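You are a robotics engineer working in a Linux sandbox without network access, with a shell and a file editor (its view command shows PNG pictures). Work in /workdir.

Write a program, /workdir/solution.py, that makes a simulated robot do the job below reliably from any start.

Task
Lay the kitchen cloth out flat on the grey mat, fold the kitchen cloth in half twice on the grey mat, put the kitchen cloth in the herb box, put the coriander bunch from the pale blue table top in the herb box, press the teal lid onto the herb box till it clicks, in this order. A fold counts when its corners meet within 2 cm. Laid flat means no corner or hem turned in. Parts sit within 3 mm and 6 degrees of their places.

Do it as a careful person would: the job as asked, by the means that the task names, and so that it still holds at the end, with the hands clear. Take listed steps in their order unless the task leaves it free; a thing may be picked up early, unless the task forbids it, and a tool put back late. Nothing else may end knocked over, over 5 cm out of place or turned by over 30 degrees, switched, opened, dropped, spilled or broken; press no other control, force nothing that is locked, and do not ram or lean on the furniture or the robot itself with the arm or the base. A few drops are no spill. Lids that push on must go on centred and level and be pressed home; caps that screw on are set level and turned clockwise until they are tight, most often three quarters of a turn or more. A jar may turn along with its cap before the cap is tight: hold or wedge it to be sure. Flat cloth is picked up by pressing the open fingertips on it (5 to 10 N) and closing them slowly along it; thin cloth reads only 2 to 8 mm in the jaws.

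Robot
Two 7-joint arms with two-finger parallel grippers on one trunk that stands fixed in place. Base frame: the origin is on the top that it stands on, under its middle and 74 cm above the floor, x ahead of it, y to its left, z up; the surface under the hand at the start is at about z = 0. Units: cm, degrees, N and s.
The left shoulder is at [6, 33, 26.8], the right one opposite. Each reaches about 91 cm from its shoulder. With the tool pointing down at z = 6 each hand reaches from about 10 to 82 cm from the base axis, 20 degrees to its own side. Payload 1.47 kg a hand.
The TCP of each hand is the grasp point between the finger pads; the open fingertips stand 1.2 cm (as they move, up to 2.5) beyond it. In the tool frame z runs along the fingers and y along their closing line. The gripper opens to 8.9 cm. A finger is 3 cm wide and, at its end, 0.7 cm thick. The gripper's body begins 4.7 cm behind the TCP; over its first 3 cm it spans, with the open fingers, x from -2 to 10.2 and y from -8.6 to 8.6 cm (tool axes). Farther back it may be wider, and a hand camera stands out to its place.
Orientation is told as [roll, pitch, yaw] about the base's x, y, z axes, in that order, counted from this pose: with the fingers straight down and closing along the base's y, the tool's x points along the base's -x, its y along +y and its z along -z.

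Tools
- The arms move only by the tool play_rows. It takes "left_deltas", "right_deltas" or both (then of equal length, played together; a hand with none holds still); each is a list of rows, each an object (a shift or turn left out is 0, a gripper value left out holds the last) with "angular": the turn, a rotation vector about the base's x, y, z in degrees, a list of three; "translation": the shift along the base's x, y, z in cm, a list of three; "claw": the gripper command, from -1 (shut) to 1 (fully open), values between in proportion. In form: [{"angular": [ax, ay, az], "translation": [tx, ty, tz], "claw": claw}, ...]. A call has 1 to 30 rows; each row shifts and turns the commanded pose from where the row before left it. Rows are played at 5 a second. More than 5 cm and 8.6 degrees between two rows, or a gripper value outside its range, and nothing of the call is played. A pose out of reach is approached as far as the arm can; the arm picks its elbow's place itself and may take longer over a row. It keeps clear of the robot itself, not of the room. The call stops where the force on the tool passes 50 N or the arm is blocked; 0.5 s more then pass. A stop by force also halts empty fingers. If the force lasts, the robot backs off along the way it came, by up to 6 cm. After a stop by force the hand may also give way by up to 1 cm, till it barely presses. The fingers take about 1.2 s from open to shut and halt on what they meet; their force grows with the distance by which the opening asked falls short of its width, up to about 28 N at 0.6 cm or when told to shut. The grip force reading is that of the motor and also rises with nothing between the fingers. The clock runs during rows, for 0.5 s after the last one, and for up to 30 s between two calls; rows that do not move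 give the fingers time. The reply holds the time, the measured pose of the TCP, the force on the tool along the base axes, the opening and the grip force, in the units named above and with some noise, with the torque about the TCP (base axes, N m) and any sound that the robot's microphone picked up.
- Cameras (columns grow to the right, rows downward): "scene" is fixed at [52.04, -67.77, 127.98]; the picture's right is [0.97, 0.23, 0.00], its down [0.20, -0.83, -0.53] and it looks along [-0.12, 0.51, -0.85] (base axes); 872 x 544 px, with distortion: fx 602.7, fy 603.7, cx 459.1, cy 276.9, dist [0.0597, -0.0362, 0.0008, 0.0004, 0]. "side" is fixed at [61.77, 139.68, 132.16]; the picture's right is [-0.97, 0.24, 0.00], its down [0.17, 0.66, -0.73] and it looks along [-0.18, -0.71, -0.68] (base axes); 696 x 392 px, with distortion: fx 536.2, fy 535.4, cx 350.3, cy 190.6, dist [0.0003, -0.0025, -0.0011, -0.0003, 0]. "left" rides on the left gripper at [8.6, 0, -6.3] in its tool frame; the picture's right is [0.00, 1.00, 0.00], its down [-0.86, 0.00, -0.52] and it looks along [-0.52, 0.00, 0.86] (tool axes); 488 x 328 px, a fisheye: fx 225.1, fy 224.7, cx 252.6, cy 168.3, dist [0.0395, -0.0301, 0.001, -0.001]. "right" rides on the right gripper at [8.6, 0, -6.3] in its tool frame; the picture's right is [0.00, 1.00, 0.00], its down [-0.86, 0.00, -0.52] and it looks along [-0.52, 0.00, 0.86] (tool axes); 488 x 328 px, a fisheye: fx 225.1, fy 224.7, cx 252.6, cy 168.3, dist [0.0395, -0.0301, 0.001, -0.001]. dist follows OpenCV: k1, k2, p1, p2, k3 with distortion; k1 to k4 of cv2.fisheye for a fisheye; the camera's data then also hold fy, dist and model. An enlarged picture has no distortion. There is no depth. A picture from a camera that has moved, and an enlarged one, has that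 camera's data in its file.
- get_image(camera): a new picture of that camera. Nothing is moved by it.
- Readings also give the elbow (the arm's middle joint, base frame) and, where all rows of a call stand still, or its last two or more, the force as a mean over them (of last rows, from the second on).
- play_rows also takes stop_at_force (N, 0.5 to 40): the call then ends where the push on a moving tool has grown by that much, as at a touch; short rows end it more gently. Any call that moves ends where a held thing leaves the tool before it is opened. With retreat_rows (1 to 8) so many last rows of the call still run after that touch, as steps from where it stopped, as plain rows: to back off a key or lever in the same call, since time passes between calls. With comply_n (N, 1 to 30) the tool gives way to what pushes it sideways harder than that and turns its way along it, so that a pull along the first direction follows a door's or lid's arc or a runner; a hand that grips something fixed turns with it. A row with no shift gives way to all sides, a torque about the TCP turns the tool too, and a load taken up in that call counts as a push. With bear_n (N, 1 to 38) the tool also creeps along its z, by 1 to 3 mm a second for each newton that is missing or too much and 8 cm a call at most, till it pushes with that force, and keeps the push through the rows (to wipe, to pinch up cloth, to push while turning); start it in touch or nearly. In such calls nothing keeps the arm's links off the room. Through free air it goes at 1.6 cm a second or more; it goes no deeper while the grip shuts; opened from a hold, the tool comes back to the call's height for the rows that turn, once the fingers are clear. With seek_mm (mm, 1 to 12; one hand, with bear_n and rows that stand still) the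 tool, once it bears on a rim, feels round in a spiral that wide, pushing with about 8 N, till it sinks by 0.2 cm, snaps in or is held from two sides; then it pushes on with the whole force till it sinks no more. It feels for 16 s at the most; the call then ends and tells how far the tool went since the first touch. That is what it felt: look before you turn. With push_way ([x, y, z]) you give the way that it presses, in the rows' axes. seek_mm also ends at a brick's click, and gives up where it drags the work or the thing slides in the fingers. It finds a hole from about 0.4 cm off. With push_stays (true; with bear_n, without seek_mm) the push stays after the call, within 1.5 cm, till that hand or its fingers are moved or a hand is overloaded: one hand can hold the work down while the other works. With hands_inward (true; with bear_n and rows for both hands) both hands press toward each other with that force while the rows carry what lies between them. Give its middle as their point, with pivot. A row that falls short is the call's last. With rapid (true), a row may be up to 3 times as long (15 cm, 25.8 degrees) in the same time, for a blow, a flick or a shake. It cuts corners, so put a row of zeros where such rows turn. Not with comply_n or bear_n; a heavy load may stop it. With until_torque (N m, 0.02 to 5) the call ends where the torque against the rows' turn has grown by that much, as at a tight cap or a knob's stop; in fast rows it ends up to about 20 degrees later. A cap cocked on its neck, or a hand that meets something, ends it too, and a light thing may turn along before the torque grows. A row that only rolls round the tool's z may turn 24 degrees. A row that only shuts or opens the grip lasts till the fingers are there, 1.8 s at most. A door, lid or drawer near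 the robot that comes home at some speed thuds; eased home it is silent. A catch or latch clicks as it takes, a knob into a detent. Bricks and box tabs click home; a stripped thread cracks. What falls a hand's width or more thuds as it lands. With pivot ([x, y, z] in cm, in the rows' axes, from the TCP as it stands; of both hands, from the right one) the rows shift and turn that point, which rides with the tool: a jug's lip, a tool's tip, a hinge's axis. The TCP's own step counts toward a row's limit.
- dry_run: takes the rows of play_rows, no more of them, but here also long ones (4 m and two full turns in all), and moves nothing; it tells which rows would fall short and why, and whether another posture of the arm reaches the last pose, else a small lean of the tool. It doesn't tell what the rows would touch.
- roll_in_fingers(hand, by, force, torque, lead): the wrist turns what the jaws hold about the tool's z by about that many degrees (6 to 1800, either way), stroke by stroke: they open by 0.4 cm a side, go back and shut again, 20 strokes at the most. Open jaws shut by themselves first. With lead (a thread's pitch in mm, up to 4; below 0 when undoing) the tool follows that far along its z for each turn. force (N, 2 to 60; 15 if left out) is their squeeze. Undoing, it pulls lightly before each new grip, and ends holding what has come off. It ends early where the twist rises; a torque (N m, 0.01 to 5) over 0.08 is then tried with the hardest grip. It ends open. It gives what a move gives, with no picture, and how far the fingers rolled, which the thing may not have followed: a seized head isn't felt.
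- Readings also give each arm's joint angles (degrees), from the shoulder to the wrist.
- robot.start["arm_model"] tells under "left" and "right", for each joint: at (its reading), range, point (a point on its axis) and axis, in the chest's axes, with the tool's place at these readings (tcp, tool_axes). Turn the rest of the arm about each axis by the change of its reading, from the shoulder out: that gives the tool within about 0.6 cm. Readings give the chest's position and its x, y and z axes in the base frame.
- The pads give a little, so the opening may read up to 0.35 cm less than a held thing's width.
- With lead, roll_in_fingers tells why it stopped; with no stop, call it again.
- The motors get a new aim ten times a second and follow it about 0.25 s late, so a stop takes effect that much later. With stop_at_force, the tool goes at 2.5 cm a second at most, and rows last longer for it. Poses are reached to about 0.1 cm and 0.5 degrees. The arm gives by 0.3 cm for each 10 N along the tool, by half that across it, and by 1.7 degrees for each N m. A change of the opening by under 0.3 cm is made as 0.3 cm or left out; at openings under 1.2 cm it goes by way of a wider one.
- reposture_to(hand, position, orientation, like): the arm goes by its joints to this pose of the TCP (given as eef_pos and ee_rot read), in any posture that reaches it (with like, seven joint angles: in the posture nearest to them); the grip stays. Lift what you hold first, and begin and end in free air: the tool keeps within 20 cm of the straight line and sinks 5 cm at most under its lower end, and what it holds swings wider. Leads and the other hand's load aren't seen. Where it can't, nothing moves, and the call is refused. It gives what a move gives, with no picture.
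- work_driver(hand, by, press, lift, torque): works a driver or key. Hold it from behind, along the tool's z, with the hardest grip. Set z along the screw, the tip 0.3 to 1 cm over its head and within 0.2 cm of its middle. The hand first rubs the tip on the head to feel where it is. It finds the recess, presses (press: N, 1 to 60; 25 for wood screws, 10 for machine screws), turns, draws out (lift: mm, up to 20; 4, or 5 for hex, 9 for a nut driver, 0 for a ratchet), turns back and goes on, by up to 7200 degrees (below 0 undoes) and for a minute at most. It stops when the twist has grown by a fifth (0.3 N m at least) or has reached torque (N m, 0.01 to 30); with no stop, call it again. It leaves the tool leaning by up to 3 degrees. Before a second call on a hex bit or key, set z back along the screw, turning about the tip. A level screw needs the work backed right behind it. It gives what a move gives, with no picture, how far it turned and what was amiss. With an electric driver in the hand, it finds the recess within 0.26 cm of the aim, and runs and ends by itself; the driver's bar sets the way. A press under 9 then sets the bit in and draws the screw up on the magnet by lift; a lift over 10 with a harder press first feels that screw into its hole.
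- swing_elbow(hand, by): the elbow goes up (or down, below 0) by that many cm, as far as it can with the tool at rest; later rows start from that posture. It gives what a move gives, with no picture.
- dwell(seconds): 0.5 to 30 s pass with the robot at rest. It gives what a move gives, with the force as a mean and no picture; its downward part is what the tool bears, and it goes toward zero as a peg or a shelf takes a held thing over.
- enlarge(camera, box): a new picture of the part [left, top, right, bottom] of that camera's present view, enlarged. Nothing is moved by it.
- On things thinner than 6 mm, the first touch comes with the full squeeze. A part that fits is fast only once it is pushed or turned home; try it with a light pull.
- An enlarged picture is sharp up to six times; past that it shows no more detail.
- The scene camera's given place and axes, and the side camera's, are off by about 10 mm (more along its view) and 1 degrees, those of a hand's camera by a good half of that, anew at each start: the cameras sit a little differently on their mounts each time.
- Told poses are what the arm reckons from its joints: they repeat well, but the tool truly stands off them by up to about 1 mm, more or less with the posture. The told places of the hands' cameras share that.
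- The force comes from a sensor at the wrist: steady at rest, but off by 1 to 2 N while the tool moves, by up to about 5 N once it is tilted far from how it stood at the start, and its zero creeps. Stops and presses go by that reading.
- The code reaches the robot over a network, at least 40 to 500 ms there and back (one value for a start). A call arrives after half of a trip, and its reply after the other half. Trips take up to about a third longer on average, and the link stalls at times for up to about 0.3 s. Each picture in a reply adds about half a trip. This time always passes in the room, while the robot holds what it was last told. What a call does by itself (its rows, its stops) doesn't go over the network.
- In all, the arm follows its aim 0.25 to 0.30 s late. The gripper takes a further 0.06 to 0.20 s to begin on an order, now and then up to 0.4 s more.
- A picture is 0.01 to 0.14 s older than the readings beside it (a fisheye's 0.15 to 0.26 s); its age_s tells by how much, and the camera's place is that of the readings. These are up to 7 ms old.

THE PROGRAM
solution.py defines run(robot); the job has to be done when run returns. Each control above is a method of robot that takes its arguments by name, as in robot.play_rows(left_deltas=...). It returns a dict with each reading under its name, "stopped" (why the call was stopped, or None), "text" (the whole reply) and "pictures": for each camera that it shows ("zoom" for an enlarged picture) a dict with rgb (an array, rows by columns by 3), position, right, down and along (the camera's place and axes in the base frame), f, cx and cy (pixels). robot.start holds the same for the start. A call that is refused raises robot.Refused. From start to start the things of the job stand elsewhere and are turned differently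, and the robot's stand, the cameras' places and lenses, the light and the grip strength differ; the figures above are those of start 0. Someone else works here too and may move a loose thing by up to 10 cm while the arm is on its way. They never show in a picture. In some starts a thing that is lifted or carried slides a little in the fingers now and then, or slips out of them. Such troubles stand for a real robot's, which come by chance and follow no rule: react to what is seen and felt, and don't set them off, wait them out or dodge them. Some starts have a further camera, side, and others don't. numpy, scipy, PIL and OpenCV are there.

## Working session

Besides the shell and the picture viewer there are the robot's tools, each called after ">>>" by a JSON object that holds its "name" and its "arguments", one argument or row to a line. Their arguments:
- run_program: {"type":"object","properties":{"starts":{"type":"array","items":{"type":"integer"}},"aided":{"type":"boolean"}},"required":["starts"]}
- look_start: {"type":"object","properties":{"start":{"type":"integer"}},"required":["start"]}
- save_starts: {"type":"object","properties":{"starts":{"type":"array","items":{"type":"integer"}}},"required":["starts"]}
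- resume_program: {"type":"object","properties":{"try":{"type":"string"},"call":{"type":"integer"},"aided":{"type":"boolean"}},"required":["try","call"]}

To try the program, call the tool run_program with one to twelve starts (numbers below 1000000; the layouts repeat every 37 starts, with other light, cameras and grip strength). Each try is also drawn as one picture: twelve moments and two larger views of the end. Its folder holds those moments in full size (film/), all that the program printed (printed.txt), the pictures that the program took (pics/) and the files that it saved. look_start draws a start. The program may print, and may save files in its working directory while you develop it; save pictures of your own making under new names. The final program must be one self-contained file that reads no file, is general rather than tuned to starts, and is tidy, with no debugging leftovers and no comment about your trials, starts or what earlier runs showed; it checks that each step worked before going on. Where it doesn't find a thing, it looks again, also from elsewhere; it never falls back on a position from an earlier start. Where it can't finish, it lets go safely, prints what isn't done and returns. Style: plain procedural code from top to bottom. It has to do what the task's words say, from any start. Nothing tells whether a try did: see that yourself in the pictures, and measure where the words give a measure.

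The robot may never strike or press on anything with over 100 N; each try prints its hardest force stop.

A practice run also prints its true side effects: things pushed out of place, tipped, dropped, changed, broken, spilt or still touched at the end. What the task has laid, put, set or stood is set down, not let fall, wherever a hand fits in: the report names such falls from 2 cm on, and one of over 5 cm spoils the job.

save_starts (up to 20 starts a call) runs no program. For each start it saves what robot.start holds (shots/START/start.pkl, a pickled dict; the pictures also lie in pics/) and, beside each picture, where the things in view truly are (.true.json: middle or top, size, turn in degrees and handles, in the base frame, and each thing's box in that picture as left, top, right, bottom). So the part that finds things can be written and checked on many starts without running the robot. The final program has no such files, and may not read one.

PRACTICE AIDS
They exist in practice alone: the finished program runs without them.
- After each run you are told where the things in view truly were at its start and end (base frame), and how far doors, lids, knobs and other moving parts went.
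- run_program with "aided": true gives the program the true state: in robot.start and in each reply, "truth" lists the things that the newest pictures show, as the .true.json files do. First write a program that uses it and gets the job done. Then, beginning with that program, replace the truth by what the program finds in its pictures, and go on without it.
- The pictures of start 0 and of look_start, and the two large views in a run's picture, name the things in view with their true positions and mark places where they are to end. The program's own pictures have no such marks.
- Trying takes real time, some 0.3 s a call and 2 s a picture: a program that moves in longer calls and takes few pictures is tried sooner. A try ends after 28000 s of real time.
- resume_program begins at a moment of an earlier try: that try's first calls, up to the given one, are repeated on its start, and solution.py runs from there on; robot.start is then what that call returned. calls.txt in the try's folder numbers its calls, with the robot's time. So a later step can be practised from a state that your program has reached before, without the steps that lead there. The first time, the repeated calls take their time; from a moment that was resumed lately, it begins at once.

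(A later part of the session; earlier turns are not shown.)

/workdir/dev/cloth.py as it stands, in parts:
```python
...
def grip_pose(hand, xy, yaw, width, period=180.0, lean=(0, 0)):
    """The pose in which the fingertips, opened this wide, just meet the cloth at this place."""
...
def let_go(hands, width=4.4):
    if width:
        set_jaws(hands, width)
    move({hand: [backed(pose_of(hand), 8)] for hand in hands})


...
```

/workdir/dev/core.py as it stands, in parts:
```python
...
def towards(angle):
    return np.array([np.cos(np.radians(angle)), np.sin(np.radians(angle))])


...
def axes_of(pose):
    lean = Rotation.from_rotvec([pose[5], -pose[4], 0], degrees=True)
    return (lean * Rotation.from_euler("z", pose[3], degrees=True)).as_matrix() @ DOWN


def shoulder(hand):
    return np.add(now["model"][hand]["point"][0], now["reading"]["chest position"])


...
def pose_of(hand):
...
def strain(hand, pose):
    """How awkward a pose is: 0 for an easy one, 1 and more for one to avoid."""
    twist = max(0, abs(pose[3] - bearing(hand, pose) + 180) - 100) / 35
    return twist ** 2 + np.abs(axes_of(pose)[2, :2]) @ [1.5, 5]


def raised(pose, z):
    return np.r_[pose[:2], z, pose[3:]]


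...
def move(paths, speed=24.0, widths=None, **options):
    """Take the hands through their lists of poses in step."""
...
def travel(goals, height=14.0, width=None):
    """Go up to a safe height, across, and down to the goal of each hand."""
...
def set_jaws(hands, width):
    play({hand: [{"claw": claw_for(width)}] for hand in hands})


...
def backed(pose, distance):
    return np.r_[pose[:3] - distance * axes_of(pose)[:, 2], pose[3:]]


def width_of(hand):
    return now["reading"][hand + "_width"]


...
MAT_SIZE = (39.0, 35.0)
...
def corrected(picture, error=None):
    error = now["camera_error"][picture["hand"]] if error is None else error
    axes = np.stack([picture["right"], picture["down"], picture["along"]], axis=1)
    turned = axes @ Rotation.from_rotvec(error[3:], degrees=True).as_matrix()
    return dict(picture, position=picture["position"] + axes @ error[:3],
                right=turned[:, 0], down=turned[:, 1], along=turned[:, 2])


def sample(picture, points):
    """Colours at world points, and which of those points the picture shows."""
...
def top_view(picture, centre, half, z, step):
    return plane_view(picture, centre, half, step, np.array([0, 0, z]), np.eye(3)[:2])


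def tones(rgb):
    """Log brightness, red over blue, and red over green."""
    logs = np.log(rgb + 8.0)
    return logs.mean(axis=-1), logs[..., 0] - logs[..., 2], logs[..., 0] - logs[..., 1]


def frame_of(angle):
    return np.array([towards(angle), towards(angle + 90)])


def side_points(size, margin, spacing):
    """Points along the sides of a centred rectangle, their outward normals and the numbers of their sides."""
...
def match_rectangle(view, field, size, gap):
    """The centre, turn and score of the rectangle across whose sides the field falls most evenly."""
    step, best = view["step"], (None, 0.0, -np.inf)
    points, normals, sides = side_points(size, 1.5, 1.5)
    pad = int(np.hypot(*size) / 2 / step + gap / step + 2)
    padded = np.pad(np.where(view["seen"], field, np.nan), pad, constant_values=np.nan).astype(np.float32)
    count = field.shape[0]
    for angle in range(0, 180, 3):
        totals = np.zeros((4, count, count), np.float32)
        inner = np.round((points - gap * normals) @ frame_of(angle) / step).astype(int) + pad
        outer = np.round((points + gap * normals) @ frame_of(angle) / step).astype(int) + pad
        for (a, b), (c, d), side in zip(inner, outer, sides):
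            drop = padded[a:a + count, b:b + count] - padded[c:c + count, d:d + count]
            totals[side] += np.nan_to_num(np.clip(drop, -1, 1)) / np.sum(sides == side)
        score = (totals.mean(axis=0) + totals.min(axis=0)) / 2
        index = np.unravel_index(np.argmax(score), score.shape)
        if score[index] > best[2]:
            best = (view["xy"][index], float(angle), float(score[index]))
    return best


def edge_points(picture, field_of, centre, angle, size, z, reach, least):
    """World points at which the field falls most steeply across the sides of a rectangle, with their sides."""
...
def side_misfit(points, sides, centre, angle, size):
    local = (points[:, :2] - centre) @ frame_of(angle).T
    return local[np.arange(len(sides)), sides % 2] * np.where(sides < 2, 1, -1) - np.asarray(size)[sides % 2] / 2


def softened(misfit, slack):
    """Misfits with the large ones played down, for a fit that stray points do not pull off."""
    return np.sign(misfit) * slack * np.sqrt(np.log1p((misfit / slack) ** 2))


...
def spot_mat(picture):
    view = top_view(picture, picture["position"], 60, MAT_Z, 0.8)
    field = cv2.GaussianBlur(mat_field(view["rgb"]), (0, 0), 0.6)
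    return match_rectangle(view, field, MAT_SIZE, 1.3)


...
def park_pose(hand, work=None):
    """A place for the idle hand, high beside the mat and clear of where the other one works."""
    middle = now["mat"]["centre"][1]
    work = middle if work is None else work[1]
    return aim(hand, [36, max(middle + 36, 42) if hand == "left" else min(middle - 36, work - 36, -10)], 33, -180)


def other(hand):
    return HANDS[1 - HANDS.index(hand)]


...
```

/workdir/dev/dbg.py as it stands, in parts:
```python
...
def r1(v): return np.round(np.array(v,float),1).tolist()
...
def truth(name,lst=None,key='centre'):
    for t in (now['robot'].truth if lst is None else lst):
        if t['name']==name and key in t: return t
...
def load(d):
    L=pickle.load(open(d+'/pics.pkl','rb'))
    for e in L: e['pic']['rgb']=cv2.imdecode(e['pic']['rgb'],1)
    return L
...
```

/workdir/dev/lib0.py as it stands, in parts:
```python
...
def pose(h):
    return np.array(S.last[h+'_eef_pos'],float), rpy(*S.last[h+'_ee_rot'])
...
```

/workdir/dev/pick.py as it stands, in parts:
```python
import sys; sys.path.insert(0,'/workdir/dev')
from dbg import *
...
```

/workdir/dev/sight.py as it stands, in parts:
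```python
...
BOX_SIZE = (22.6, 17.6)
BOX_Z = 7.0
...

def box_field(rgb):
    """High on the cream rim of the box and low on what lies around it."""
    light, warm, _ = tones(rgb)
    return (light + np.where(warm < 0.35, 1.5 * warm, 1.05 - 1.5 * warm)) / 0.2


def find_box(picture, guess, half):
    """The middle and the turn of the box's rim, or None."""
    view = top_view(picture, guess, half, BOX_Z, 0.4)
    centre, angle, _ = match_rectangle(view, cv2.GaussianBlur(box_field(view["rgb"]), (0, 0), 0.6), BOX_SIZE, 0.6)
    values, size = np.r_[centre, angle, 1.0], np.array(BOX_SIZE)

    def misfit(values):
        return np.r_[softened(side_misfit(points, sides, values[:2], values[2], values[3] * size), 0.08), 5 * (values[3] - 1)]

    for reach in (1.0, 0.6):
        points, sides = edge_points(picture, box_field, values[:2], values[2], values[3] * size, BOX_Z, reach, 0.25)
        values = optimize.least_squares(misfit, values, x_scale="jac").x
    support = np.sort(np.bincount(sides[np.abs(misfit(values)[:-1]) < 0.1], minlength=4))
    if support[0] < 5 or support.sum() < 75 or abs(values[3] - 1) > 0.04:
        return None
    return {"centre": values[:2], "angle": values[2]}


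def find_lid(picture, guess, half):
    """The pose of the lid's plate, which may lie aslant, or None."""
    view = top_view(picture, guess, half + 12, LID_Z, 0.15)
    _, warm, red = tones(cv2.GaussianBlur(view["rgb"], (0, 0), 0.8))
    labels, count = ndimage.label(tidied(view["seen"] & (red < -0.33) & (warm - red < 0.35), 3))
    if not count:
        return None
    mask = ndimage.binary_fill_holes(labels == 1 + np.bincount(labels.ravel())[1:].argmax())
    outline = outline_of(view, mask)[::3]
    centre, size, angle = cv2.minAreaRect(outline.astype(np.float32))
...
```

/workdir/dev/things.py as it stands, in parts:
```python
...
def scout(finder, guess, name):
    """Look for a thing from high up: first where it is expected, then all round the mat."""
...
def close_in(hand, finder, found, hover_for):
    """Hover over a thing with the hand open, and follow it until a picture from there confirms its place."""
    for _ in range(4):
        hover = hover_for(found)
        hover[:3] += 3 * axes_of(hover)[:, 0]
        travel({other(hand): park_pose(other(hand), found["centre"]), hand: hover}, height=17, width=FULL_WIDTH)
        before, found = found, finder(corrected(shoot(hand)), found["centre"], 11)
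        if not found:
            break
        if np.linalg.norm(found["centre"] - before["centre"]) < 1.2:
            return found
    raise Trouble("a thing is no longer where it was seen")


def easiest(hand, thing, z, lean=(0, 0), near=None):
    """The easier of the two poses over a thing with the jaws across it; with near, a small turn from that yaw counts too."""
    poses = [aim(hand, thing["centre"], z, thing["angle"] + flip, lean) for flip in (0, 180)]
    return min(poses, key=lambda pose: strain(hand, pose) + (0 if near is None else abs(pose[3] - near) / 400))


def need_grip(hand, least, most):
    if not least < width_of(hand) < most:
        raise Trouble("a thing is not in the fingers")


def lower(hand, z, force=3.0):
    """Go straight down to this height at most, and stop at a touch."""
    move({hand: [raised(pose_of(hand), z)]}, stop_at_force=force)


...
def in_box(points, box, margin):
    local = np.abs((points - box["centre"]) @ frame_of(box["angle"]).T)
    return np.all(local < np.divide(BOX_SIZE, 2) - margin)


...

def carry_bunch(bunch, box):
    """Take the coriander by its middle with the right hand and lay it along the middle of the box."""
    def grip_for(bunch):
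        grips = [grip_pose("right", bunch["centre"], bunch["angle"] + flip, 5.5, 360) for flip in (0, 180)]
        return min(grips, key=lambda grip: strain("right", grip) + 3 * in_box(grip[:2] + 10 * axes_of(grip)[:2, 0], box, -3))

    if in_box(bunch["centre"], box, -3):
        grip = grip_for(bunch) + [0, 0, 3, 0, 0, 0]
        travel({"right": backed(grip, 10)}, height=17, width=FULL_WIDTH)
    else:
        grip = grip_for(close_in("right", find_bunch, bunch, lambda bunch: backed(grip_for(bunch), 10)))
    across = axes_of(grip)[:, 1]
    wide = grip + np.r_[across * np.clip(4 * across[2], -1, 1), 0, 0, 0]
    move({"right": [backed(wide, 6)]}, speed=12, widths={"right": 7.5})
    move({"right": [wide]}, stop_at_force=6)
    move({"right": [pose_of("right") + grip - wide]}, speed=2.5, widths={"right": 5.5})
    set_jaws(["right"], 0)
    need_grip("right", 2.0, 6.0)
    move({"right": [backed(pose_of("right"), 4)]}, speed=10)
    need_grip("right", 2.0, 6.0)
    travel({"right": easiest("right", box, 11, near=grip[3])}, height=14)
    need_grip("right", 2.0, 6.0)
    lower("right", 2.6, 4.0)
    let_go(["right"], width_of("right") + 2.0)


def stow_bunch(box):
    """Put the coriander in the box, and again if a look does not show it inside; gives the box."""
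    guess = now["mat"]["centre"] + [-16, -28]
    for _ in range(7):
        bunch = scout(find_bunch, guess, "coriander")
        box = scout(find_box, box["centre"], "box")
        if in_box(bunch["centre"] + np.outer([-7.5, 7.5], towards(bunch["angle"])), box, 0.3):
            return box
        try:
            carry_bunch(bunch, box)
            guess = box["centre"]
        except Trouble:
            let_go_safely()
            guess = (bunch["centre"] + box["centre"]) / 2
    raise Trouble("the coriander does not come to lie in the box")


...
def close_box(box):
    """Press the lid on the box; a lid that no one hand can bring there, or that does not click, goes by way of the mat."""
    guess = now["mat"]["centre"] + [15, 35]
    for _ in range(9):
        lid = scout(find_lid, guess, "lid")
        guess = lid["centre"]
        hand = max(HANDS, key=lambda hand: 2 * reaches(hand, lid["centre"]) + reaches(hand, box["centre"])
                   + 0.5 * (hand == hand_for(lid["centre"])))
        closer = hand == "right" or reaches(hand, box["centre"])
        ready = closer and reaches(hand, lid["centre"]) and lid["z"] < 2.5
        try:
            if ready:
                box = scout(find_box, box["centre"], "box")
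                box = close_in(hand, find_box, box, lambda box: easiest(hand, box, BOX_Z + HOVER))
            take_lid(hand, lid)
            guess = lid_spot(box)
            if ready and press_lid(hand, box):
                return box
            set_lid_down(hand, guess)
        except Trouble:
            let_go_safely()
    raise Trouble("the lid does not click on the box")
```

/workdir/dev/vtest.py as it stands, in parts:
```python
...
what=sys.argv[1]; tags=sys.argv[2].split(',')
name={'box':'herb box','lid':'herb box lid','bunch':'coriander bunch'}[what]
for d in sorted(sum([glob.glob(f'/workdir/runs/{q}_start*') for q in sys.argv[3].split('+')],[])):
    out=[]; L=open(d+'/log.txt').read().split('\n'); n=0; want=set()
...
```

View /tmp/m.png

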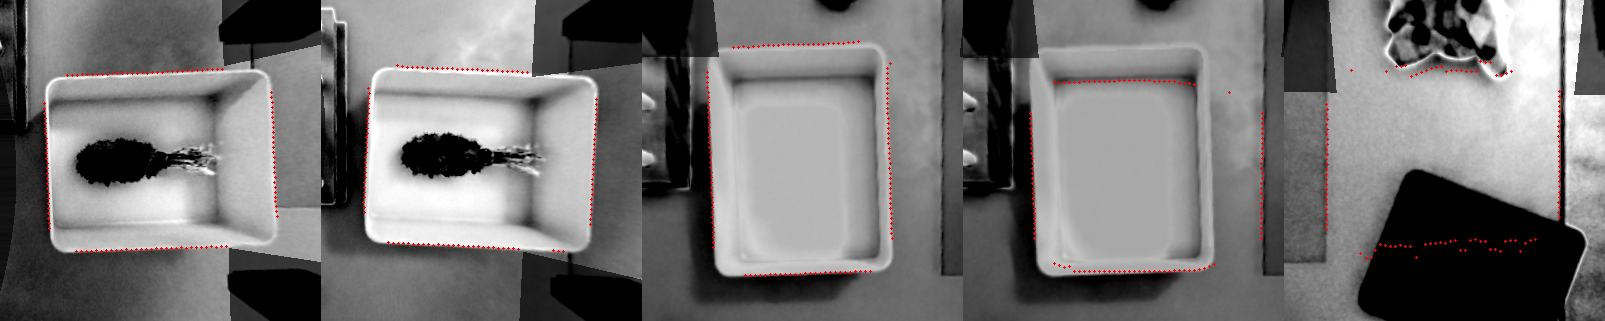

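```bash
cd /workdir/dev; python3 - <<'E'
s=open('core.py').read()
s=s.replace('''    """The centre, turn and score of the rectangle across whose sides the field falls most evenly."""
    step, best = view["step"], (None, 0.0, -np.inf)''','''    """Centre, turn and score of the rectangles across whose sides the field falls most evenly: one for each turn, best first."""
    step, found = view["step"], []''')
s=s.replace('''        if score[index] > best[2]:
            best = (view["xy"][index], float(angle), float(score[index]))
    return best''','''        found.append((view["xy"][index], float(angle), float(score[index])))
    return sorted(found, key=lambda entry: -entry[2])''')
s=s.replace("return match_rectangle(view, field, MAT_SIZE, 1.3)","return match_rectangle(view, field, MAT_SIZE, 1.3)[0]")
open('core.py','w').write(s)
s=open('sight.py').read()
a=s.index('def box_field'); b=s.index('def find_lid')
s=s[:a]+'''def box_field(rgb):
    """High on the cream rim of the box and low on what lies around it."""
    light, warm, _ = tones(rgb)
    return (light + 2.5 * np.minimum(warm, 0.8 - warm)) / 0.25


def fit_box(picture, centre, angle):
    """The rectangle of the rim's outer edge near a rough one, and how many points of that edge bear it out."""
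    values, size = np.r_[centre, angle, 1.0], np.array(BOX_SIZE)

    def misfit(values):
        return np.r_[softened(side_misfit(points, sides, values[:2], values[2], values[3] * size), 0.1), 5 * (values[3] - 1)]

    for reach in (1.0, 0.6):
        points, sides = edge_points(picture, box_field, values[:2], values[2], values[3] * size, BOX_Z, reach, 0.25)
        values = optimize.least_squares(misfit, values, x_scale="jac").x
    support = np.bincount(sides[np.abs(misfit(values)[:-1]) < 0.12], minlength=4)
    points, normals, _ = side_points(size, 1.5, 0.5)
    rings = [np.c_[values[:2] + (points + out * normals) @ frame_of(values[2]), np.full(len(points), BOX_Z)] for out in (-0.6, 1.2)]
    inner, outer = (tones(sample(picture, ring[None])[0])[1] for ring in rings)
    cream = np.percentile(inner, 15) - np.percentile(outer, 25)
    return {"centre": values[:2], "angle": values[2], "support": support.sum() * (support.min() > 4) * (cream > 0.03), "x": (support, cream, values[3])}


def find_box(picture, guess, half):
    """The middle and the turn of the box's rim, or None."""
    view = top_view(picture, guess, half, BOX_Z, 0.4)
    matches = match_rectangle(view, cv2.GaussianBlur(box_field(view["rgb"]), (0, 0), 0.6), BOX_SIZE, 0.5)
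    box = max((fit_box(picture, centre, angle) for centre, angle, _ in matches[:5]), key=lambda box: box["support"])
    return box if box["support"] > 75 else None


'''+s[b:]
open('sight.py','w').write(s)
E
cat > /tmp/b.py <<'E'
import sys; sys.path.insert(0,'/workdir/dev')
from dbg import *
from sight import *
import glob
pos=[];neg=0
for d in sorted(sum([glob.glob(f'/workdir/runs/{q}_start*') for q in ('097','125','126','127')],[])):
    last=None
    for e in load(d):
        if e['n']<17 or e['tag'] in('held',) or e['tag'].startswith(('hang','tri')): continue
        p=corrected(dict(e['pic'],hand=e['camera']),e['err'][e['camera']]); t=truth('herb box',e['truth'] or []); l=truth('herb box lid',e['truth'] or [])
        k=tuple(np.round(p['position']/2))
        if k==last: continue
        last=k
        if l and l['centre'][2]>5: continue
        near=t and np.linalg.norm(p['position'][:2]-t['centre'][:2])<16
        w=e['reading'][e['camera']+'_width']
        if w<8 or (not near and (np.random.rand()>.35 or d[-14:].find('125')>=0)): continue
        r=find_box(p,p['position'][:2]+np.random.randn(2),24)
        if near and r is None: print('MISS',d[-11:],e['n'],r1(p['position']-t['centre']),fit_box(p,np.array(t['centre'][:2]),t['yaw'])['x'])
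        elif r and (not t or np.linalg.norm(r['centre']-t['centre'][:2])>.6): print('BAD',d[-11:],e['n'],r,t and t['centre'])
        elif r: pos.append((r['support'],r['x'][1],np.linalg.norm(r['centre']-t['centre'][:2])))
        else: neg+=1
print(len(pos),neg,np.round(np.percentile(pos,[0,5,50,95,100],axis=0),2))
E
time python3 /tmp/b.py
```

```text
BAD 097_start40 36 {'centre': array([39.22797309, 42.08287623]), 'angle': np.float64(90.99040211674614), 'support': np.int64(84), 'x': (array([27,  8, 13, 36]), np.float32(0.35890353), np.float64(1.0314757578055336))} [46.5, -26.5, 3.5]
MISS 097_start56 18 [-9.7, -1.4, 35.9] (array([10,  0, 15, 36]), np.float32(0.14762461), np.float64(1.0043596171968583))
MISS 097_start60 64 [2.5, 12.6, 35.5] (array([26, 36,  0, 34]), np.float32(0.17199273), np.float64(1.0056671085538866))
MISS 097_start66 18 [-10.7, -0.6, 34.4] (array([ 2, 36, 16,  0]), np.float32(0.15025154), np.float64(1.0040184777351167))
BAD 097_start70 21 {'centre': array([ 41.47929468, -28.19783377]), 'angle': np.float64(2.0538085296225383), 'support': np.int64(122), 'x': (array([26, 34, 26, 36]), np.float32(0.106809855), np.float64(1.0076134905790488))} [41.0, -27.8, 3.5]
BAD 097_start71 36 {'centre': array([51.90634948, 63.4562369 ]), 'angle': np.float64(0.06045531112411137), 'support': np.int64(77), 'x': (array([15,  5, 21, 36]), np.float32(0.6564512), np.float64(1.01292876739116))} [43.9, -22.8, 3.5]
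MISS 126_start37 40 [5.0, 0.9, 15.2] (array([21,  2, 24, 15]), np.float32(0.13201936), np.float64(1.0203815981374054))
MISS 126_start37 42 [3.5, 0.4, 15.1] (array([26,  0, 26, 16]), np.float32(0.08938742), np.float64(1.0192182607505063))
MISS 126_start40 40 [-1.4, 13.4, 15.6] (array([ 0, 13, 22, 16]), np.float32(0.16577668), np.float64(1.0185252893841479))
MISS 126_start40 42 [3.1, -6.9, 15.5] (array([11, 28, 14, 22]), np.float32(0.15273795), np.float64(1.0159358360420092))
MISS 126_start40 44 [-1.8, 15.6, 15.5] (array([ 0,  6, 25, 12]), np.float32(0.14363292), np.float64(1.0161262562673279))
MISS 126_start40 46 [8.5, -11.3, 15.5] (array([26, 21,  0,  9]), np.float32(0.14106397), np.float64(1.018180712067444))
MISS 126_start40 53 [-1.5, 13.2, 15.5] (array([ 0, 16, 23, 17]), np.float32(0.1536363), np.float64(1.0178272718368133))
MISS 126_start40 57 [-2.4, 15.3, 15.5] (array([ 0,  7, 24, 13]), np.float32(0.14689839), np.float64(1.0171468102990544))
MISS 126_start40 59 [8.7, -11.1, 15.6] (array([26, 23,  0, 11]), np.float32(0.13548097), np.float64(1.0193066395368806))
MISS 126_start40 66 [-1.3, 13.2, 15.5] (array([ 0, 15, 23, 17]), np.float32(0.15864804), np.float64(1.0238265612710387))
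MISS 126_start40 70 [-2.3, 15.7, 15.6] (array([ 0,  5, 25, 12]), np.float32(0.14334193), np.float64(1.0239005715338336))
MISS 126_start40 72 [9.1, -11.2, 15.6] (array([25, 23,  0, 10]), np.float32(0.14332013), np.float64(1.020680101691141))
MISS 126_start40 79 [-1.6, 13.2, 15.6] (array([ 0, 14, 23, 17]), np.float32(0.15476482), np.float64(1.0279972839045077))
BAD 126_start40 97 {'centre': array([38.92707111, 41.96072098]), 'angle': np.float64(90.61492186169197), 'support': np.int64(95), 'x': (array([22, 12, 25, 36]), np.float32(0.42540714), np.float64(1.0304573450009047))} [47.7, -26.3, 3.5]
MISS 126_start52 40 [-1.3, 15.8, 14.8] (array([8, 7, 0, 5]), np.float32(0.14813861), np.float64(0.9925881801744542))
MISS 126_start52 42 [8.3, -7.0, 14.6] (array([ 5, 12, 16, 30]), np.float32(0.14304252), np.float64(0.9701665218663126))
MISS 126_start52 46 [8.0, -8.0, 14.7] (array([ 5,  9, 25, 26]), np.float32(0.1418817), np.float64(0.9931810163458897))
MISS 126_start52 53 [-1.4, 15.5, 14.9] (array([14,  8,  0,  6]), np.float32(0.17023735), np.float64(0.9923932911866878))
MISS 126_start52 55 [7.8, -7.2, 14.8] (array([ 7, 12, 22, 30]), np.float32(0.15094459), np.float64(0.9941141247334793))
MISS 126_start52 57 [-3.7, 12.1, 14.6] (array([21, 16,  0, 11]), np.float32(0.13180058), np.float64(0.9700926905334686))
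MISS 126_start52 59 [0.8, 14.2, 14.6] (array([17,  8,  0, 11]), np.float32(0.15326145), np.float64(0.9911012393895771))
MISS 126_start52 66 [-1.6, 15.4, 14.8] (array([13,  7,  0,  5]), np.float32(0.17358711), np.float64(0.9922130221105815))
MISS 126_start52 68 [8.0, -7.2, 14.6] (array([ 7, 11, 20, 30]), np.float32(0.14921074), np.float64(0.9931236071099993))
MISS 126_start52 70 [-3.6, 11.9, 14.8] (array([19, 17,  0, 10]), np.float32(0.14729376), np.float64(0.9921154824191204))
MISS 126_start52 72 [1.6, 14.3, 14.6] (array([12,  7,  0, 11]), np.float32(0.17563768), np.float64(0.9852342444877654))
MISS 126_start52 79 [-1.4, 15.5, 14.8] (array([13,  7,  0,  6]), np.float32(0.17353682), np.float64(0.990149596260848))
MISS 126_start52 81 [8.0, -7.1, 14.7] (array([ 5, 12, 16, 30]), np.float32(0.15049496), np.float64(0.9972829824083296))
MISS 126_start52 83 [-3.7, 12.2, 14.6] (array([18, 17,  0, 12]), np.float32(0.14404093), np.float64(0.9786181282100673))
MISS 126_start52 85 [1.3, 14.2, 14.7] (array([19,  7,  0, 12]), np.float32(0.15095955), np.float64(0.9921298934373209))
MISS 126_start52 92 [-1.3, 15.4, 14.7] (array([11,  7,  0,  6]), np.float32(0.15439007), np.float64(0.9937466163664853))
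MISS 126_start52 94 [8.3, -6.9, 14.8] (array([ 7, 11, 18, 30]), np.float32(0.14790289), np.float64(0.996447452949872))
MISS 126_start52 96 [-3.8, 12.1, 14.7] (array([18, 17,  0, 11]), np.float32(0.14389768), np.float64(0.9908309141660986))
MISS 126_start52 98 [-1.6, 7.6, 14.7] (array([ 5, 26, 19, 21]), np.float32(0.14532463), np.float64(0.9868919258695135))
MISS 126_start52 105 [-1.5, 15.6, 14.8] (array([12,  7,  0,  6]), np.float32(0.17527667), np.float64(0.9902052592629285))
MISS 126_start52 107 [8.5, -6.7, 14.7] (array([ 4, 12, 20, 31]), np.float32(0.1338329), np.float64(0.9992194378609713))
MISS 126_start52 109 [-3.7, 12.1, 14.7] (array([21, 17,  0, 13]), np.float32(0.1271143), np.float64(0.9690984699718321))
MISS 126_start52 111 [0.8, 14.0, 14.4] (array([19,  8,  0, 12]), np.float32(0.0881751), np.float64(0.9634964936680852))
MISS 126_start56 20 [-10.4, 10.6, 35.9] (array([26,  0, 26, 36]), np.float32(0.1276261), np.float64(1.013419866638357))
MISS 126_start56 40 [-3.3, 15.0, 15.9] (array([ 0, 17, 22, 13]), np.float32(0.14253557), np.float64(1.008866568863664))
MISS 126_start56 42 [11.5, -5.7, 16.1] (array([23, 32,  0, 15]), np.float32(0.14203064), np.float64(1.0464625074583538))
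MISS 126_start56 44 [4.2, -5.6, 16.0] (array([ 9, 28, 13, 23]), np.float32(0.14738221), np.float64(1.007335743956342))
MISS 126_start56 53 [-3.6, 14.8, 15.9] (array([ 0, 17, 23, 14]), np.float32(0.14345284), np.float64(1.0093181008161531))
MISS 126_start56 55 [11.4, -5.8, 15.9] (array([25, 31,  0, 17]), np.float32(0.14810269), np.float64(1.034347798650903))
MISS 126_start56 66 [-3.3, 14.7, 16.0] (array([ 0, 18, 23, 14]), np.float32(0.14147261), np.float64(1.0097276034424922))
MISS 126_start56 68 [11.4, -5.9, 16.0] (array([24, 32,  0, 16]), np.float32(0.14858161), np.float64(1.0389954546740758))
MISS 126_start56 79 [-3.6, 14.7, 16.0] (array([ 0, 18, 22, 14]), np.float32(0.13744938), np.float64(1.0080614208431273))
MISS 126_start56 81 [11.1, -6.2, 15.9] (array([25, 33,  8, 16]), np.float32(0.16171387), np.float64(1.0238097073527908))
MISS 126_start56 83 [4.1, -6.0, 16.0] (array([ 7, 29, 13, 22]), np.float32(0.14848357), np.float64(1.0095063643080973))
MISS 126_start56 92 [-3.6, 14.6, 16.1] (array([ 0, 17, 22, 14]), np.float32(0.14314277), np.float64(1.0097042062185517))
MISS 126_start56 94 [11.0, -6.5, 16.0] (array([25, 31,  4, 15]), np.float32(0.15356791), np.float64(1.024778192128054))
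MISS 126_start56 96 [4.0, -5.9, 16.0] (array([ 8, 29, 16, 22]), np.float32(0.15481809), np.float64(1.0074517214540453))
MISS 126_start56 105 [-3.5, 14.9, 16.0] (array([ 0, 18, 23, 14]), np.float32(0.14232855), np.float64(1.0069997839098972))
MISS 126_start56 107 [11.5, -5.7, 16.0] (array([24, 31,  3, 16]), np.float32(0.14918761), np.float64(1.0385208522752833))
MISS 126_start56 109 [4.2, -6.0, 16.0] (array([ 8, 28, 12, 23]), np.float32(0.14860295), np.float64(1.010441943544801))
MISS 126_start59 46 [14.4, 0.8, 23.3] (array([22, 35, 26, 30]), np.float32(0.20631468), np.float64(1.008746592884241))
MISS 126_start60 24 [-12.6, 7.0, 12.5] (array([0, 0, 0, 0]), np.float32(0.0), np.float64(1.0))
MISS 126_start60 33 [-10.7, 1.0, 35.4] (array([23, 36, 19,  0]), np.float32(0.15921733), np.float64(1.0156112049916104))
MISS 126_start60 37 [-13.0, 8.2, 11.5] (array([ 0, 11,  3,  0]), np.float32(-0.03273693), np.float64(1.0000000834694338))
MISS 126_start60 45 [-10.8, 1.1, 35.5] (array([23, 36, 19,  0]), np.float32(0.16051495), np.float64(1.0142410546394756))
MISS 126_start60 49 [-13.2, 8.7, 11.0] (array([0, 5, 6, 0]), np.float32(0.0), np.float64(1.0000001664884666))
MISS 126_start60 65 [0.7, 15.1, 15.5] (array([20, 13,  0, 11]), np.float32(0.14896667), np.float64(0.9955330911856043))
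MISS 126_start60 67 [6.5, 9.9, 15.5] (array([18, 15,  4, 26]), np.float32(0.17516041), np.float64(1.0031290458296533))
MISS 126_start60 69 [-5.1, 13.3, 15.5] (array([22, 16,  1,  6]), np.float32(0.15290985), np.float64(0.9989585720152933))
MISS 126_start60 71 [6.6, 11.2, 15.5] (array([20,  9,  4, 22]), np.float32(0.17480572), np.float64(1.005706129805054))
MISS 126_start60 78 [0.8, 14.9, 15.5] (array([21, 15,  0, 12]), np.float32(0.15110868), np.float64(0.9999245038022222))
MISS 126_start60 80 [5.7, 10.6, 15.6] (array([21, 16,  4, 24]), np.float32(0.17027256), np.float64(1.0056579104585415))
MISS 126_start60 82 [-3.2, 13.3, 15.6] (array([20, 14,  0, 10]), np.float32(0.15574446), np.float64(0.994471320103493))
MISS 126_start60 84 [4.8, 11.9, 15.4] (array([21, 15,  0, 20]), np.float32(0.16752143), np.float64(0.9945579857964885))
MISS 126_start60 100 [-1.6, 14.0, 15.5] (array([22, 13,  0, 11]), np.float32(0.13293561), np.float64(0.9830401328846821))
MISS 126_start60 118 [-2.4, 12.8, 15.6] (array([22, 15,  0, 10]), np.float32(0.15450914), np.float64(0.9855509042273541))
MISS 126_start66 24 [-10.1, -0.7, 13.2] (array([0, 0, 0, 0]), np.float32(0.0), np.float64(1.0000001980348816))
MISS 126_start71 24 [-9.8, -7.9, 13.5] (array([0, 0, 0, 0]), np.float32(0.0), np.float64(0.9999999745495173))
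MISS 126_start71 40 [12.9, 3.1, 15.7] (array([23, 18,  0, 15]), np.float32(0.1671727), np.float64(0.9973498212214295))
MISS 126_start71 44 [12.1, 1.8, 15.7] (array([26, 19, 16,  7]), np.float32(0.15560408), np.float64(1.0093239206615627))
MISS 126_start71 53 [13.0, 3.0, 15.7] (array([25, 18,  0, 15]), np.float32(0.16017838), np.float64(1.0080967724548884))
MISS 126_start71 66 [13.0, 2.7, 15.7] (array([23, 18,  0, 14]), np.float32(0.16144869), np.float64(1.003396372886606))
MISS 127_start56 20 [-10.4, 10.6, 35.7] (array([26,  0, 26, 36]), np.float32(0.1268965), np.float64(1.0115047386143166))
MISS 127_start60 24 [-9.8, 7.5, 11.2] (array([ 0, 17,  5,  0]), np.float32(0.0), np.float64(1.0000002341323342))
MISS 127_start60 33 [-10.8, 1.1, 35.5] (array([23, 36, 20,  0]), np.float32(0.15384015), np.float64(1.0188741955109133))
MISS 127_start60 37 [-10.3, 8.7, 10.8] (array([ 0, 20,  5,  0]), np.float32(0.0), np.float64(1.0000002929345921))
MISS 127_start60 46 [-10.8, 1.3, 35.5] (array([23, 37, 20,  0]), np.float32(0.15633819), np.float64(1.0178213137991574))
MISS 127_start60 50 [-11.1, 10.1, 10.2] (array([ 0,  9, 10,  0]), np.float32(-0.04911957), np.float64(1.0000002824128382))
MISS 127_start60 59 [-11.0, 1.3, 35.4] (array([23, 36, 21,  0]), np.float32(0.15568832), np.float64(1.0155150693461716))
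MISS 127_start70 28 [-10.7, 11.5, 11.1] (array([0, 0, 0, 0]), np.float32(-0.0044675474), np.float64(1.0))
316 83 [[7.60e+01 1.00e-01 4.00e-02]
 [1.08e+02 1.50e-01 8.00e-02]
 [1.24e+02 1.80e-01 2.30e-01]
 [1.24e+02 1.90e-01 3.70e-01]
 [1.24e+02 2.20e-01 5.40e-01]]
real	9m6.307s
user	8m41.310s
sys	0m0.806s
```

```bash
cd /workdir/dev; python3 - <<'E'
s=open('sight.py').read()
s=s.replace('''(cream > 0.03), "x": (support, cream, values[3])}''','''(0.04 < cream < 0.3)}''').replace('box["support"] > 75','box["support"] > 80')
open('sight.py','w').write(s)
s=open('things.py').read()
s=s.replace('''travel({other(hand): park_pose(other(hand), found["centre"]), hand: hover}''','''travel({hand: hover}''')
s=s.replace('''            if ready:
                box = scout(find_box, box["centre"], "box")
                box = close_in''','''            if ready:
                box = scout(find_box, box["centre"], "box")
            travel({other(hand): park_pose(other(hand), box["centre"])})
            if ready:
                box = close_in''')
a=s.index('def carry_bunch'); b=s.index('def stow_bunch')
s=s[:a]+'''def clear_of_box(pose, box):
    """Whether a low hand, its camera and the coriander in it stay off the box."""
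    return not any(in_box(pose[:2] + run * axes_of(pose)[:2, 0], box, -3.5) for run in (-7, 0, 10))


def take_bunch(bunch, box):
    """Grip the coriander by its middle with the right hand; the lower finger of a leaning hand stays put meanwhile."""
    def grip_for(bunch):
        grips = [grip_pose("right", bunch["centre"], bunch["angle"] + flip, 5.5, 360) for flip in (0, 180)]
        return min(grips, key=lambda grip: strain("right", grip) - 3 * clear_of_box(grip, box))

    if in_box(bunch["centre"], box, -3):
        grip = grip_for(bunch) + [0, 0, 3, 0, 0, 0]
        travel({"right": backed(grip, 10)}, height=17, width=FULL_WIDTH)
    else:
        grip = grip_for(close_in("right", find_bunch, bunch, lambda bunch: backed(grip_for(bunch), 10)))
    across = axes_of(grip)[:, 1]
    wide = grip + np.r_[across * np.clip(4 * across[2], -1, 1), 0, 0, 0]
    move({"right": [backed(wide, 6)]}, speed=12, widths={"right": 7.5})
    move({"right": [wide]}, stop_at_force=6)
    move({"right": [pose_of("right") + grip - wide]}, speed=2.5, widths={"right": 5.5})
    set_jaws(["right"], 0)
    need_grip("right", 2.0, 6.0)


def carry_bunch(bunch, box):
    """Lay the coriander along the middle of the box; if it lies too near the arm for a level grip, only draw it out."""
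    travel({"left": park_pose("left")})
    take_bunch(bunch, box)
    grip, base = pose_of("right"), shoulder("right")[:2]
    if np.linalg.norm(grip[4:]) > 9 and np.linalg.norm(grip[:2] - base) < 28:
        spots = [np.r_[base + 30 * towards(angle), grip[2] + 0.8, grip[3:]] for angle in range(20, 80, 5)]
        spot = min(spots, key=lambda spot: np.linalg.norm(spot - grip) - 50 * clear_of_box(spot, box))
        move({"right": [raised(grip, spot[2]), spot]}, speed=8)
        lower("right", grip[2], 4.0)
        place = spot[:2]
    else:
        move({"right": [raised(grip, grip[2] + 2)]}, speed=6)
        need_grip("right", 2.0, 6.0)
        travel({"right": easiest("right", box, 11, near=grip[3])}, height=12.5)
        need_grip("right", 2.0, 6.0)
        lower("right", 2.6, 4.0)
        place = box["centre"]
    let_go(["right"], width_of("right") + 2.0)
    return place


'''+s[b:]
s=s.replace('''            carry_bunch(bunch, box)
            guess = box["centre"]
''','''            guess = carry_bunch(bunch, box)
''').replace("for _ in range(7):\n        bunch","for _ in range(9):\n        bunch")
open('things.py','w').write(s)
E
cp tb.py ../solution.py
```

```text
(no output)
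```

>>> {"name": "run_program", "arguments": {
  "starts": [44,52,60,65,70,68,66],
  "aided": true
}}

```text
start 44: the program ran to its end; ended at 152 s after 77 calls; force stops 0; side effects: none; picture: runs/128_start44/film.png
truly, at the start (base frame, cm): kitchen cloth middle [26.1, 52.9, 2.0], its own corners [[21.8, 42.9, 0.1], [29.7, 44.0, 0.1], [29.2, 59.6, 0.3], [19.7, 53.5, 0.1]], 25% lying open; grey mat top [36.4, 18.0, 0.3], turned -90.0 degrees; herb box top [50.6, -16.9, 0.4], turned -103.0 degrees; coriander bunch middle [11.2, -21.9, 1.7], turned -9.0 degrees; herb box middle [50.6, -16.9, 3.5], turned -103.0 degrees; herb box lid middle [52.8, 49.7, 1.8], turned -168.0 degrees; rack post middle [40.4, -35.0, 10.1], turned -90.0 degrees; rack post middle [34.4, -35.0, 10.1], turned -90.0 degrees
truly, at the end (base frame, cm): kitchen cloth middle [26.1, 52.9, 2.0], its own corners [[21.8, 42.9, 0.1], [29.7, 44.0, 0.1], [29.2, 59.6, 0.3], [19.7, 53.5, 0.1]], 25% lying open; grey mat top [36.4, 18.0, 0.3], turned -90.0 degrees; herb box top [50.9, -17.3, 0.4], turned -103.0 degrees; coriander bunch middle [50.9, -17.2, 2.1], turned 80.0 degrees; herb box middle [50.9, -17.3, 3.5], turned -103.0 degrees; herb box lid middle [50.9, -17.3, 8.1], turned 77.0 degrees; rack post middle [40.4, -35.0, 10.1], turned -90.0 degrees; rack post middle [34.4, -35.0, 10.1], turned -90.0 degrees; rack post middle [28.4, -35.0, 10.1], turned -90.0 degrees; rack post middle [22.4, -35.0, 10.1], turned -90.0 degrees; post holder middle [31.4, -35.0, 1.8], turned -90.0 degrees; yellow basket middle [33.4, -49.5, 3.1], turned 0.0 degrees
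carry bunch [0.0, 0.6] z 1.7 tilt 0 0.0 z3.9 carry z2.8 IN takel z10.6 press True 8.1 t 151.8 calls 77

start 52: the program ran to its end; ended at 127 s after 62 calls; force stops 0; side effects: none; picture: runs/128_start52/film.png
truly, at the start (base frame, cm): kitchen cloth middle [26.5, 73.0, 2.0], its own corners [[24.8, 63.5, 0.1], [32.1, 67.5, 0.1], [25.7, 79.1, 2.8], [14.5, 72.5, 0.1]], 27% lying open; grey mat top [36.4, 38.0, 0.3], turned -90.0 degrees; herb box top [47.8, 2.5, 0.4], turned 92.0 degrees; coriander bunch middle [18.7, 14.0, 1.7], turned 65.0 degrees; herb box middle [47.8, 2.5, 3.5], turned 92.0 degrees; herb box lid middle [56.7, 67.4, 1.8], turned 150.0 degrees; rack post middle [40.4, -15.0, 10.1], turned -90.0 degrees; rack post middle [34.4, -15.0, 10.1], turned -90.0 degrees; rack post middle [28.4, -15.0, 10.1], turned -90.0 degrees; rack post middle [22.4, -15.0, 10.1], turned -90.0 degrees; post holder middle [31.4, -15.0, 1.8], turned -90.0 degrees
truly, at the end (base frame, cm): kitchen cloth middle [26.5, 73.0, 2.0], its own corners [[24.8, 63.5, 0.1], [32.1, 67.5, 0.1], [25.7, 79.1, 2.8], [14.5, 72.5, 0.1]], 27% lying open; grey mat top [36.4, 38.0, 0.3], turned -90.0 degrees; herb box top [48.1, 2.4, 0.4], turned 92.0 degrees; coriander bunch middle [47.8, 2.9, 2.1], turned 92.0 degrees; herb box middle [48.1, 2.4, 3.5], turned 92.0 degrees; herb box lid middle [48.1, 2.4, 8.1], turned 92.0 degrees; rack post middle [40.4, -15.0, 10.1], turned -90.0 degrees; rack post middle [34.4, -15.0, 10.1], turned -90.0 degrees; rack post middle [28.4, -15.0, 10.1], turned -90.0 degrees; rack post middle [22.4, -15.0, 10.1], turned -90.0 degrees; post holder middle [31.4, -15.0, 1.8], turned -90.0 degrees; yellow basket middle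 [33.4, -29.5, 3.1], turned 0.0 degrees
carry z3.3 IN takel z10.5 press True 8.1 t 127.2 calls 62

start 60: the program ran to its end; ended at 175 s after 91 calls; force stops 0; side effects: none; picture: runs/128_start60/film.png
truly, at the start (base frame, cm): kitchen cloth middle [22.6, 53.2, 1.9], its own corners [[17.1, 44.5, 0.1], [24.9, 44.2, 0.1], [27.3, 60.6, 0.1], [13.5, 55.5, 0.1]], 27% lying open; grey mat top [36.4, 18.0, 0.3], turned -90.0 degrees; herb box top [37.6, -17.7, 0.4], turned 87.0 degrees; coriander bunch middle [12.3, -20.4, 1.7], turned 3.0 degrees; herb box middle [37.6, -17.7, 3.5], turned 87.0 degrees; herb box lid middle [57.1, 51.3, 1.8], turned -32.0 degrees
truly, at the end (base frame, cm): kitchen cloth middle [22.6, 53.2, 1.9], its own corners [[17.1, 44.5, 0.1], [24.9, 44.2, 0.1], [27.3, 60.6, 0.1], [13.5, 55.5, 0.1]], 27% lying open; grey mat top [36.4, 18.0, 0.3], turned -90.0 degrees; herb box top [38.0, -18.2, 0.4], turned 87.0 degrees; coriander bunch middle [37.7, -17.8, 2.1], turned 87.0 degrees; herb box middle [38.0, -18.2, 3.5], turned 87.0 degrees; herb box lid middle [38.0, -18.2, 8.1], turned -93.0 degrees; rack post middle [28.4, -35.0, 10.1], turned -90.0 degrees; rack post middle [34.4, -35.0, 10.1], turned -90.0 degrees; rack post middle [22.4, -35.0, 10.1], turned -90.0 degrees; rack post middle [40.4, -35.0, 10.1], turned -90.0 degrees; post holder middle [31.4, -35.0, 1.8], turned -90.0 degrees; yellow basket middle [33.4, -49.5, 3.1], turned 0.0 degrees
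carry bunch [-0.6, 0.6] z 1.7 tilt 0 0.0 z4.6 carry bunch [-0.5, -0.2] z 1.7 tilt 0 0.0 z2.8 bunch [-0.4, -0.3] z 2.1 tilt 0 0.0 IN box:None TROUBLE(a thing is no longer where it was seen) box:None TROUBLE(a thing is no longer where it was seen) takel z10.6 press True 8.1 t 174.6 calls 91

start 65: the program ran to its end; ended at 133 s after 62 calls; force stops 0; side effects: none; picture: runs/128_start65/film.png
truly, at the start (base frame, cm): kitchen cloth middle [28.6, 59.2, 1.9], its own corners [[24.2, 50.6, 1.0], [31.8, 51.8, 0.1], [31.6, 67.6, 0.3], [18.4, 69.4, 1.4]], 25% lying open; grey mat top [36.4, 28.0, 0.3], turned -90.0 degrees; herb box top [46.8, -7.1, 0.4], turned -160.0 degrees; coriander bunch middle [25.7, -8.5, 1.7], turned 117.0 degrees; herb box middle [46.8, -7.1, 3.5], turned -160.0 degrees; herb box lid middle [56.0, 64.6, 1.8], turned 32.0 degrees; rack post middle [40.4, -25.0, 10.1], turned -90.0 degrees; rack post middle [34.4, -25.0, 10.1], turned -90.0 degrees; rack post middle [28.4, -25.0, 10.1], turned -90.0 degrees; rack post middle [22.4, -25.0, 10.1], turned -90.0 degrees
truly, at the end (base frame, cm): kitchen cloth middle [28.6, 59.2, 1.9], its own corners [[24.2, 50.6, 1.0], [31.8, 51.8, 0.1], [31.6, 67.6, 0.3], [18.4, 69.4, 1.4]], 25% lying open; grey mat top [36.4, 28.0, 0.3], turned -90.0 degrees; herb box top [47.2, -7.0, 0.4], turned -161.0 degrees; coriander bunch middle [47.4, -6.9, 2.1], turned 19.0 degrees; herb box middle [47.2, -7.0, 3.5], turned -161.0 degrees; herb box lid middle [47.2, -7.0, 8.1], turned 19.0 degrees; rack post middle [40.4, -25.0, 10.1], turned -90.0 degrees; rack post middle [34.4, -25.0, 10.1], turned -90.0 degrees; rack post middle [28.4, -25.0, 10.1], turned -90.0 degrees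; rack post middle [22.4, -25.0, 10.1], turned -90.0 degrees; post holder middle [31.4, -25.0, 1.8], turned -90.0 degrees; yellow basket middle [33.4, -39.5, 3.1], turned 0.0 degrees
carry z2.8 IN takel z10.5 press True 8.1 t 132.5 calls 62

start 70: the program ran to its end; ended at 256 s after 152 calls; force stops 0; side effects: none; picture: runs/128_start70/film.png
truly, at the start (base frame, cm): kitchen cloth middle [23.8, 43.2, 2.1], its own corners [[21.0, 33.7, 0.4], [28.9, 36.1, 0.1], [23.7, 49.8, 0.3], [13.6, 42.5, 0.1]], 24% lying open; grey mat top [36.4, 8.0, 0.3], turned -90.0 degrees; herb box top [41.0, -27.8, 0.4], turned -178.0 degrees; coriander bunch middle [13.4, -22.8, 1.7], turned 174.0 degrees; herb box middle [41.0, -27.8, 3.5], turned -178.0 degrees; herb box lid middle [54.7, 45.2, 1.8], turned -111.0 degrees
truly, at the end (base frame, cm): kitchen cloth middle [23.8, 43.2, 2.1], its own corners [[21.0, 33.7, 0.4], [28.9, 36.1, 0.1], [23.7, 49.8, 0.3], [13.6, 42.5, 0.1]], 24% lying open; grey mat top [36.4, 8.0, 0.3], turned -90.0 degrees; herb box top [41.8, -27.9, 0.4], turned -178.0 degrees; coriander bunch middle [42.1, -28.1, 2.1], turned -178.0 degrees; herb box middle [41.8, -27.9, 3.5], turned -178.0 degrees; herb box lid middle [41.8, -27.9, 8.1], turned -178.0 degrees; rack post middle [34.4, -45.0, 10.1], turned -90.0 degrees; rack post middle [40.4, -45.0, 10.1], turned -90.0 degrees; rack post middle [28.4, -45.0, 10.1], turned -90.0 degrees; rack post middle [22.4, -45.0, 10.1], turned -90.0 degrees; post holder middle [31.4, -45.0, 1.8], turned -90.0 degrees; yellow basket middle [33.4, -59.5, 3.1], turned 0.0 degrees
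carry bunch [0.4, -0.5] z 1.7 tilt 0 0.0 z4.5 box [0.4, -0.3] z 3.5 tilt 0 0.0 carry z2.8 IN lid [0.7, 0.1] z 1.8 tilt 0 [1.9, -0.2] takel z4.5 box:None TROUBLE(a thing is no longer where it was seen) box [0.6, -0.1] z 3.5 tilt 0 0.0 taker z11.1 press False z4.4 box:None TROUBLE(a thing is no longer where it was seen) box:None TROUBLE(a thing is no longer where it was seen) box:None TROUBLE(a thing is no longer where it was seen) box:None TROUBLE(a thing is no longer where it was seen) box [0.6, -0.2] z 3.5 tilt 0 0.0 taker z10.5 press True 8.1 t 255.6 calls 152

start 68: the program ran to its end; ended at 187 s after 91 calls; force stops 0; side effects: none; picture: runs/128_start68/film.png
truly, at the start (base frame, cm): kitchen cloth middle [28.5, 41.1, 2.3], its own corners [[28.0, 31.1, 0.4], [33.7, 35.1, 0.1], [27.9, 48.1, 2.2], [17.0, 41.9, 0.1]], 23% lying open; grey mat top [36.4, 8.0, 0.3], turned -90.0 degrees; herb box top [45.5, -27.2, 0.4], turned -159.0 degrees; coriander bunch middle [4.8, -18.7, 1.7], turned 43.0 degrees; herb box middle [45.5, -27.2, 3.5], turned -159.0 degrees; herb box lid middle [59.9, 39.3, 1.8], turned 122.0 degrees
truly, at the end (base frame, cm): kitchen cloth middle [28.5, 41.1, 2.3], its own corners [[28.0, 31.1, 0.4], [33.7, 35.1, 0.1], [27.9, 48.1, 2.2], [17.0, 41.9, 0.1]], 23% lying open; grey mat top [36.4, 8.0, 0.3], turned -90.0 degrees; herb box top [46.0, -27.3, 0.4], turned -159.0 degrees; coriander bunch middle [46.5, -27.3, 2.1], turned 21.0 degrees; herb box middle [46.0, -27.3, 3.5], turned -159.0 degrees; herb box lid middle [46.0, -27.3, 8.1], turned 22.0 degrees; rack post middle [40.4, -45.0, 10.1], turned -90.0 degrees; rack post middle [34.4, -45.0, 10.1], turned -90.0 degrees; rack post middle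 [28.4, -45.0, 10.1], turned -90.0 degrees; rack post middle [22.4, -45.0, 10.1], turned -90.0 degrees; post holder middle [31.4, -45.0, 1.8], turned -90.0 degrees; yellow basket middle [33.4, -59.5, 3.1], turned 0.0 degrees
carry bunch [-0.9, -0.2] z 1.7 tilt 0 0.0 z3.8 carry bunch [-0.3, -0.6] z 1.7 tilt 0 0.0 z2.8 IN takel z4.4 taker z10.5 press True 8.1 t 186.2 calls 91

start 66: the program ran to its end; ended at 241 s after 131 calls; force stops 0; side effects: none; picture: runs/128_start66/film.png
truly, at the start (base frame, cm): kitchen cloth middle [24.8, 36.9, 2.1], its own corners [[21.7, 27.5, 0.1], [29.7, 29.6, 0.1], [24.4, 45.4, 0.1], [12.2, 42.6, 0.8]], 27% lying open; grey mat top [36.4, -2.0, 0.3], turned -90.0 degrees; herb box top [43.3, -35.8, 0.4], turned 74.0 degrees; coriander bunch middle [20.9, -31.5, 1.7], turned 118.0 degrees; herb box middle [43.3, -35.8, 3.5], turned 74.0 degrees; herb box lid middle [57.2, 28.5, 1.8], turned 149.0 degrees
truly, at the end (base frame, cm): kitchen cloth middle [24.8, 36.9, 2.1], its own corners [[21.7, 27.5, 0.1], [29.7, 29.6, 0.1], [24.4, 45.4, 0.1], [12.2, 42.6, 0.8]], 27% lying open; grey mat top [36.4, -2.0, 0.3], turned -90.0 degrees; herb box top [43.5, -35.9, 0.4], turned 74.0 degrees; coriander bunch middle [43.8, -35.5, 2.1], turned 73.0 degrees; herb box middle [43.5, -35.9, 3.5], turned 74.0 degrees; herb box lid middle [43.5, -35.9, 8.1], turned -106.0 degrees; rack post middle [34.4, -55.0, 10.1], turned -90.0 degrees; rack post middle [40.4, -55.0, 10.1], turned -90.0 degrees; rack post middle [28.4, -55.0, 10.1], turned -90.0 degrees; rack post middle [22.4, -55.0, 10.1], turned -90.0 degrees; post holder middle [31.4, -55.0, 1.8], turned -90.0 degrees; yellow basket middle [33.4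, -69.5, 3.1], turned 0.0 degrees
carry z4.3 carry z2.8 IN takel TROUBLE(stopped in row 12 (left hand): the held thing left the tool;) taker TROUBLE(stopped in row 5 (right hand): the held thing left the tool;) taker z11.1 press False z4.8 taker z10.5 press True 8.1 t 240.4 calls 131
```

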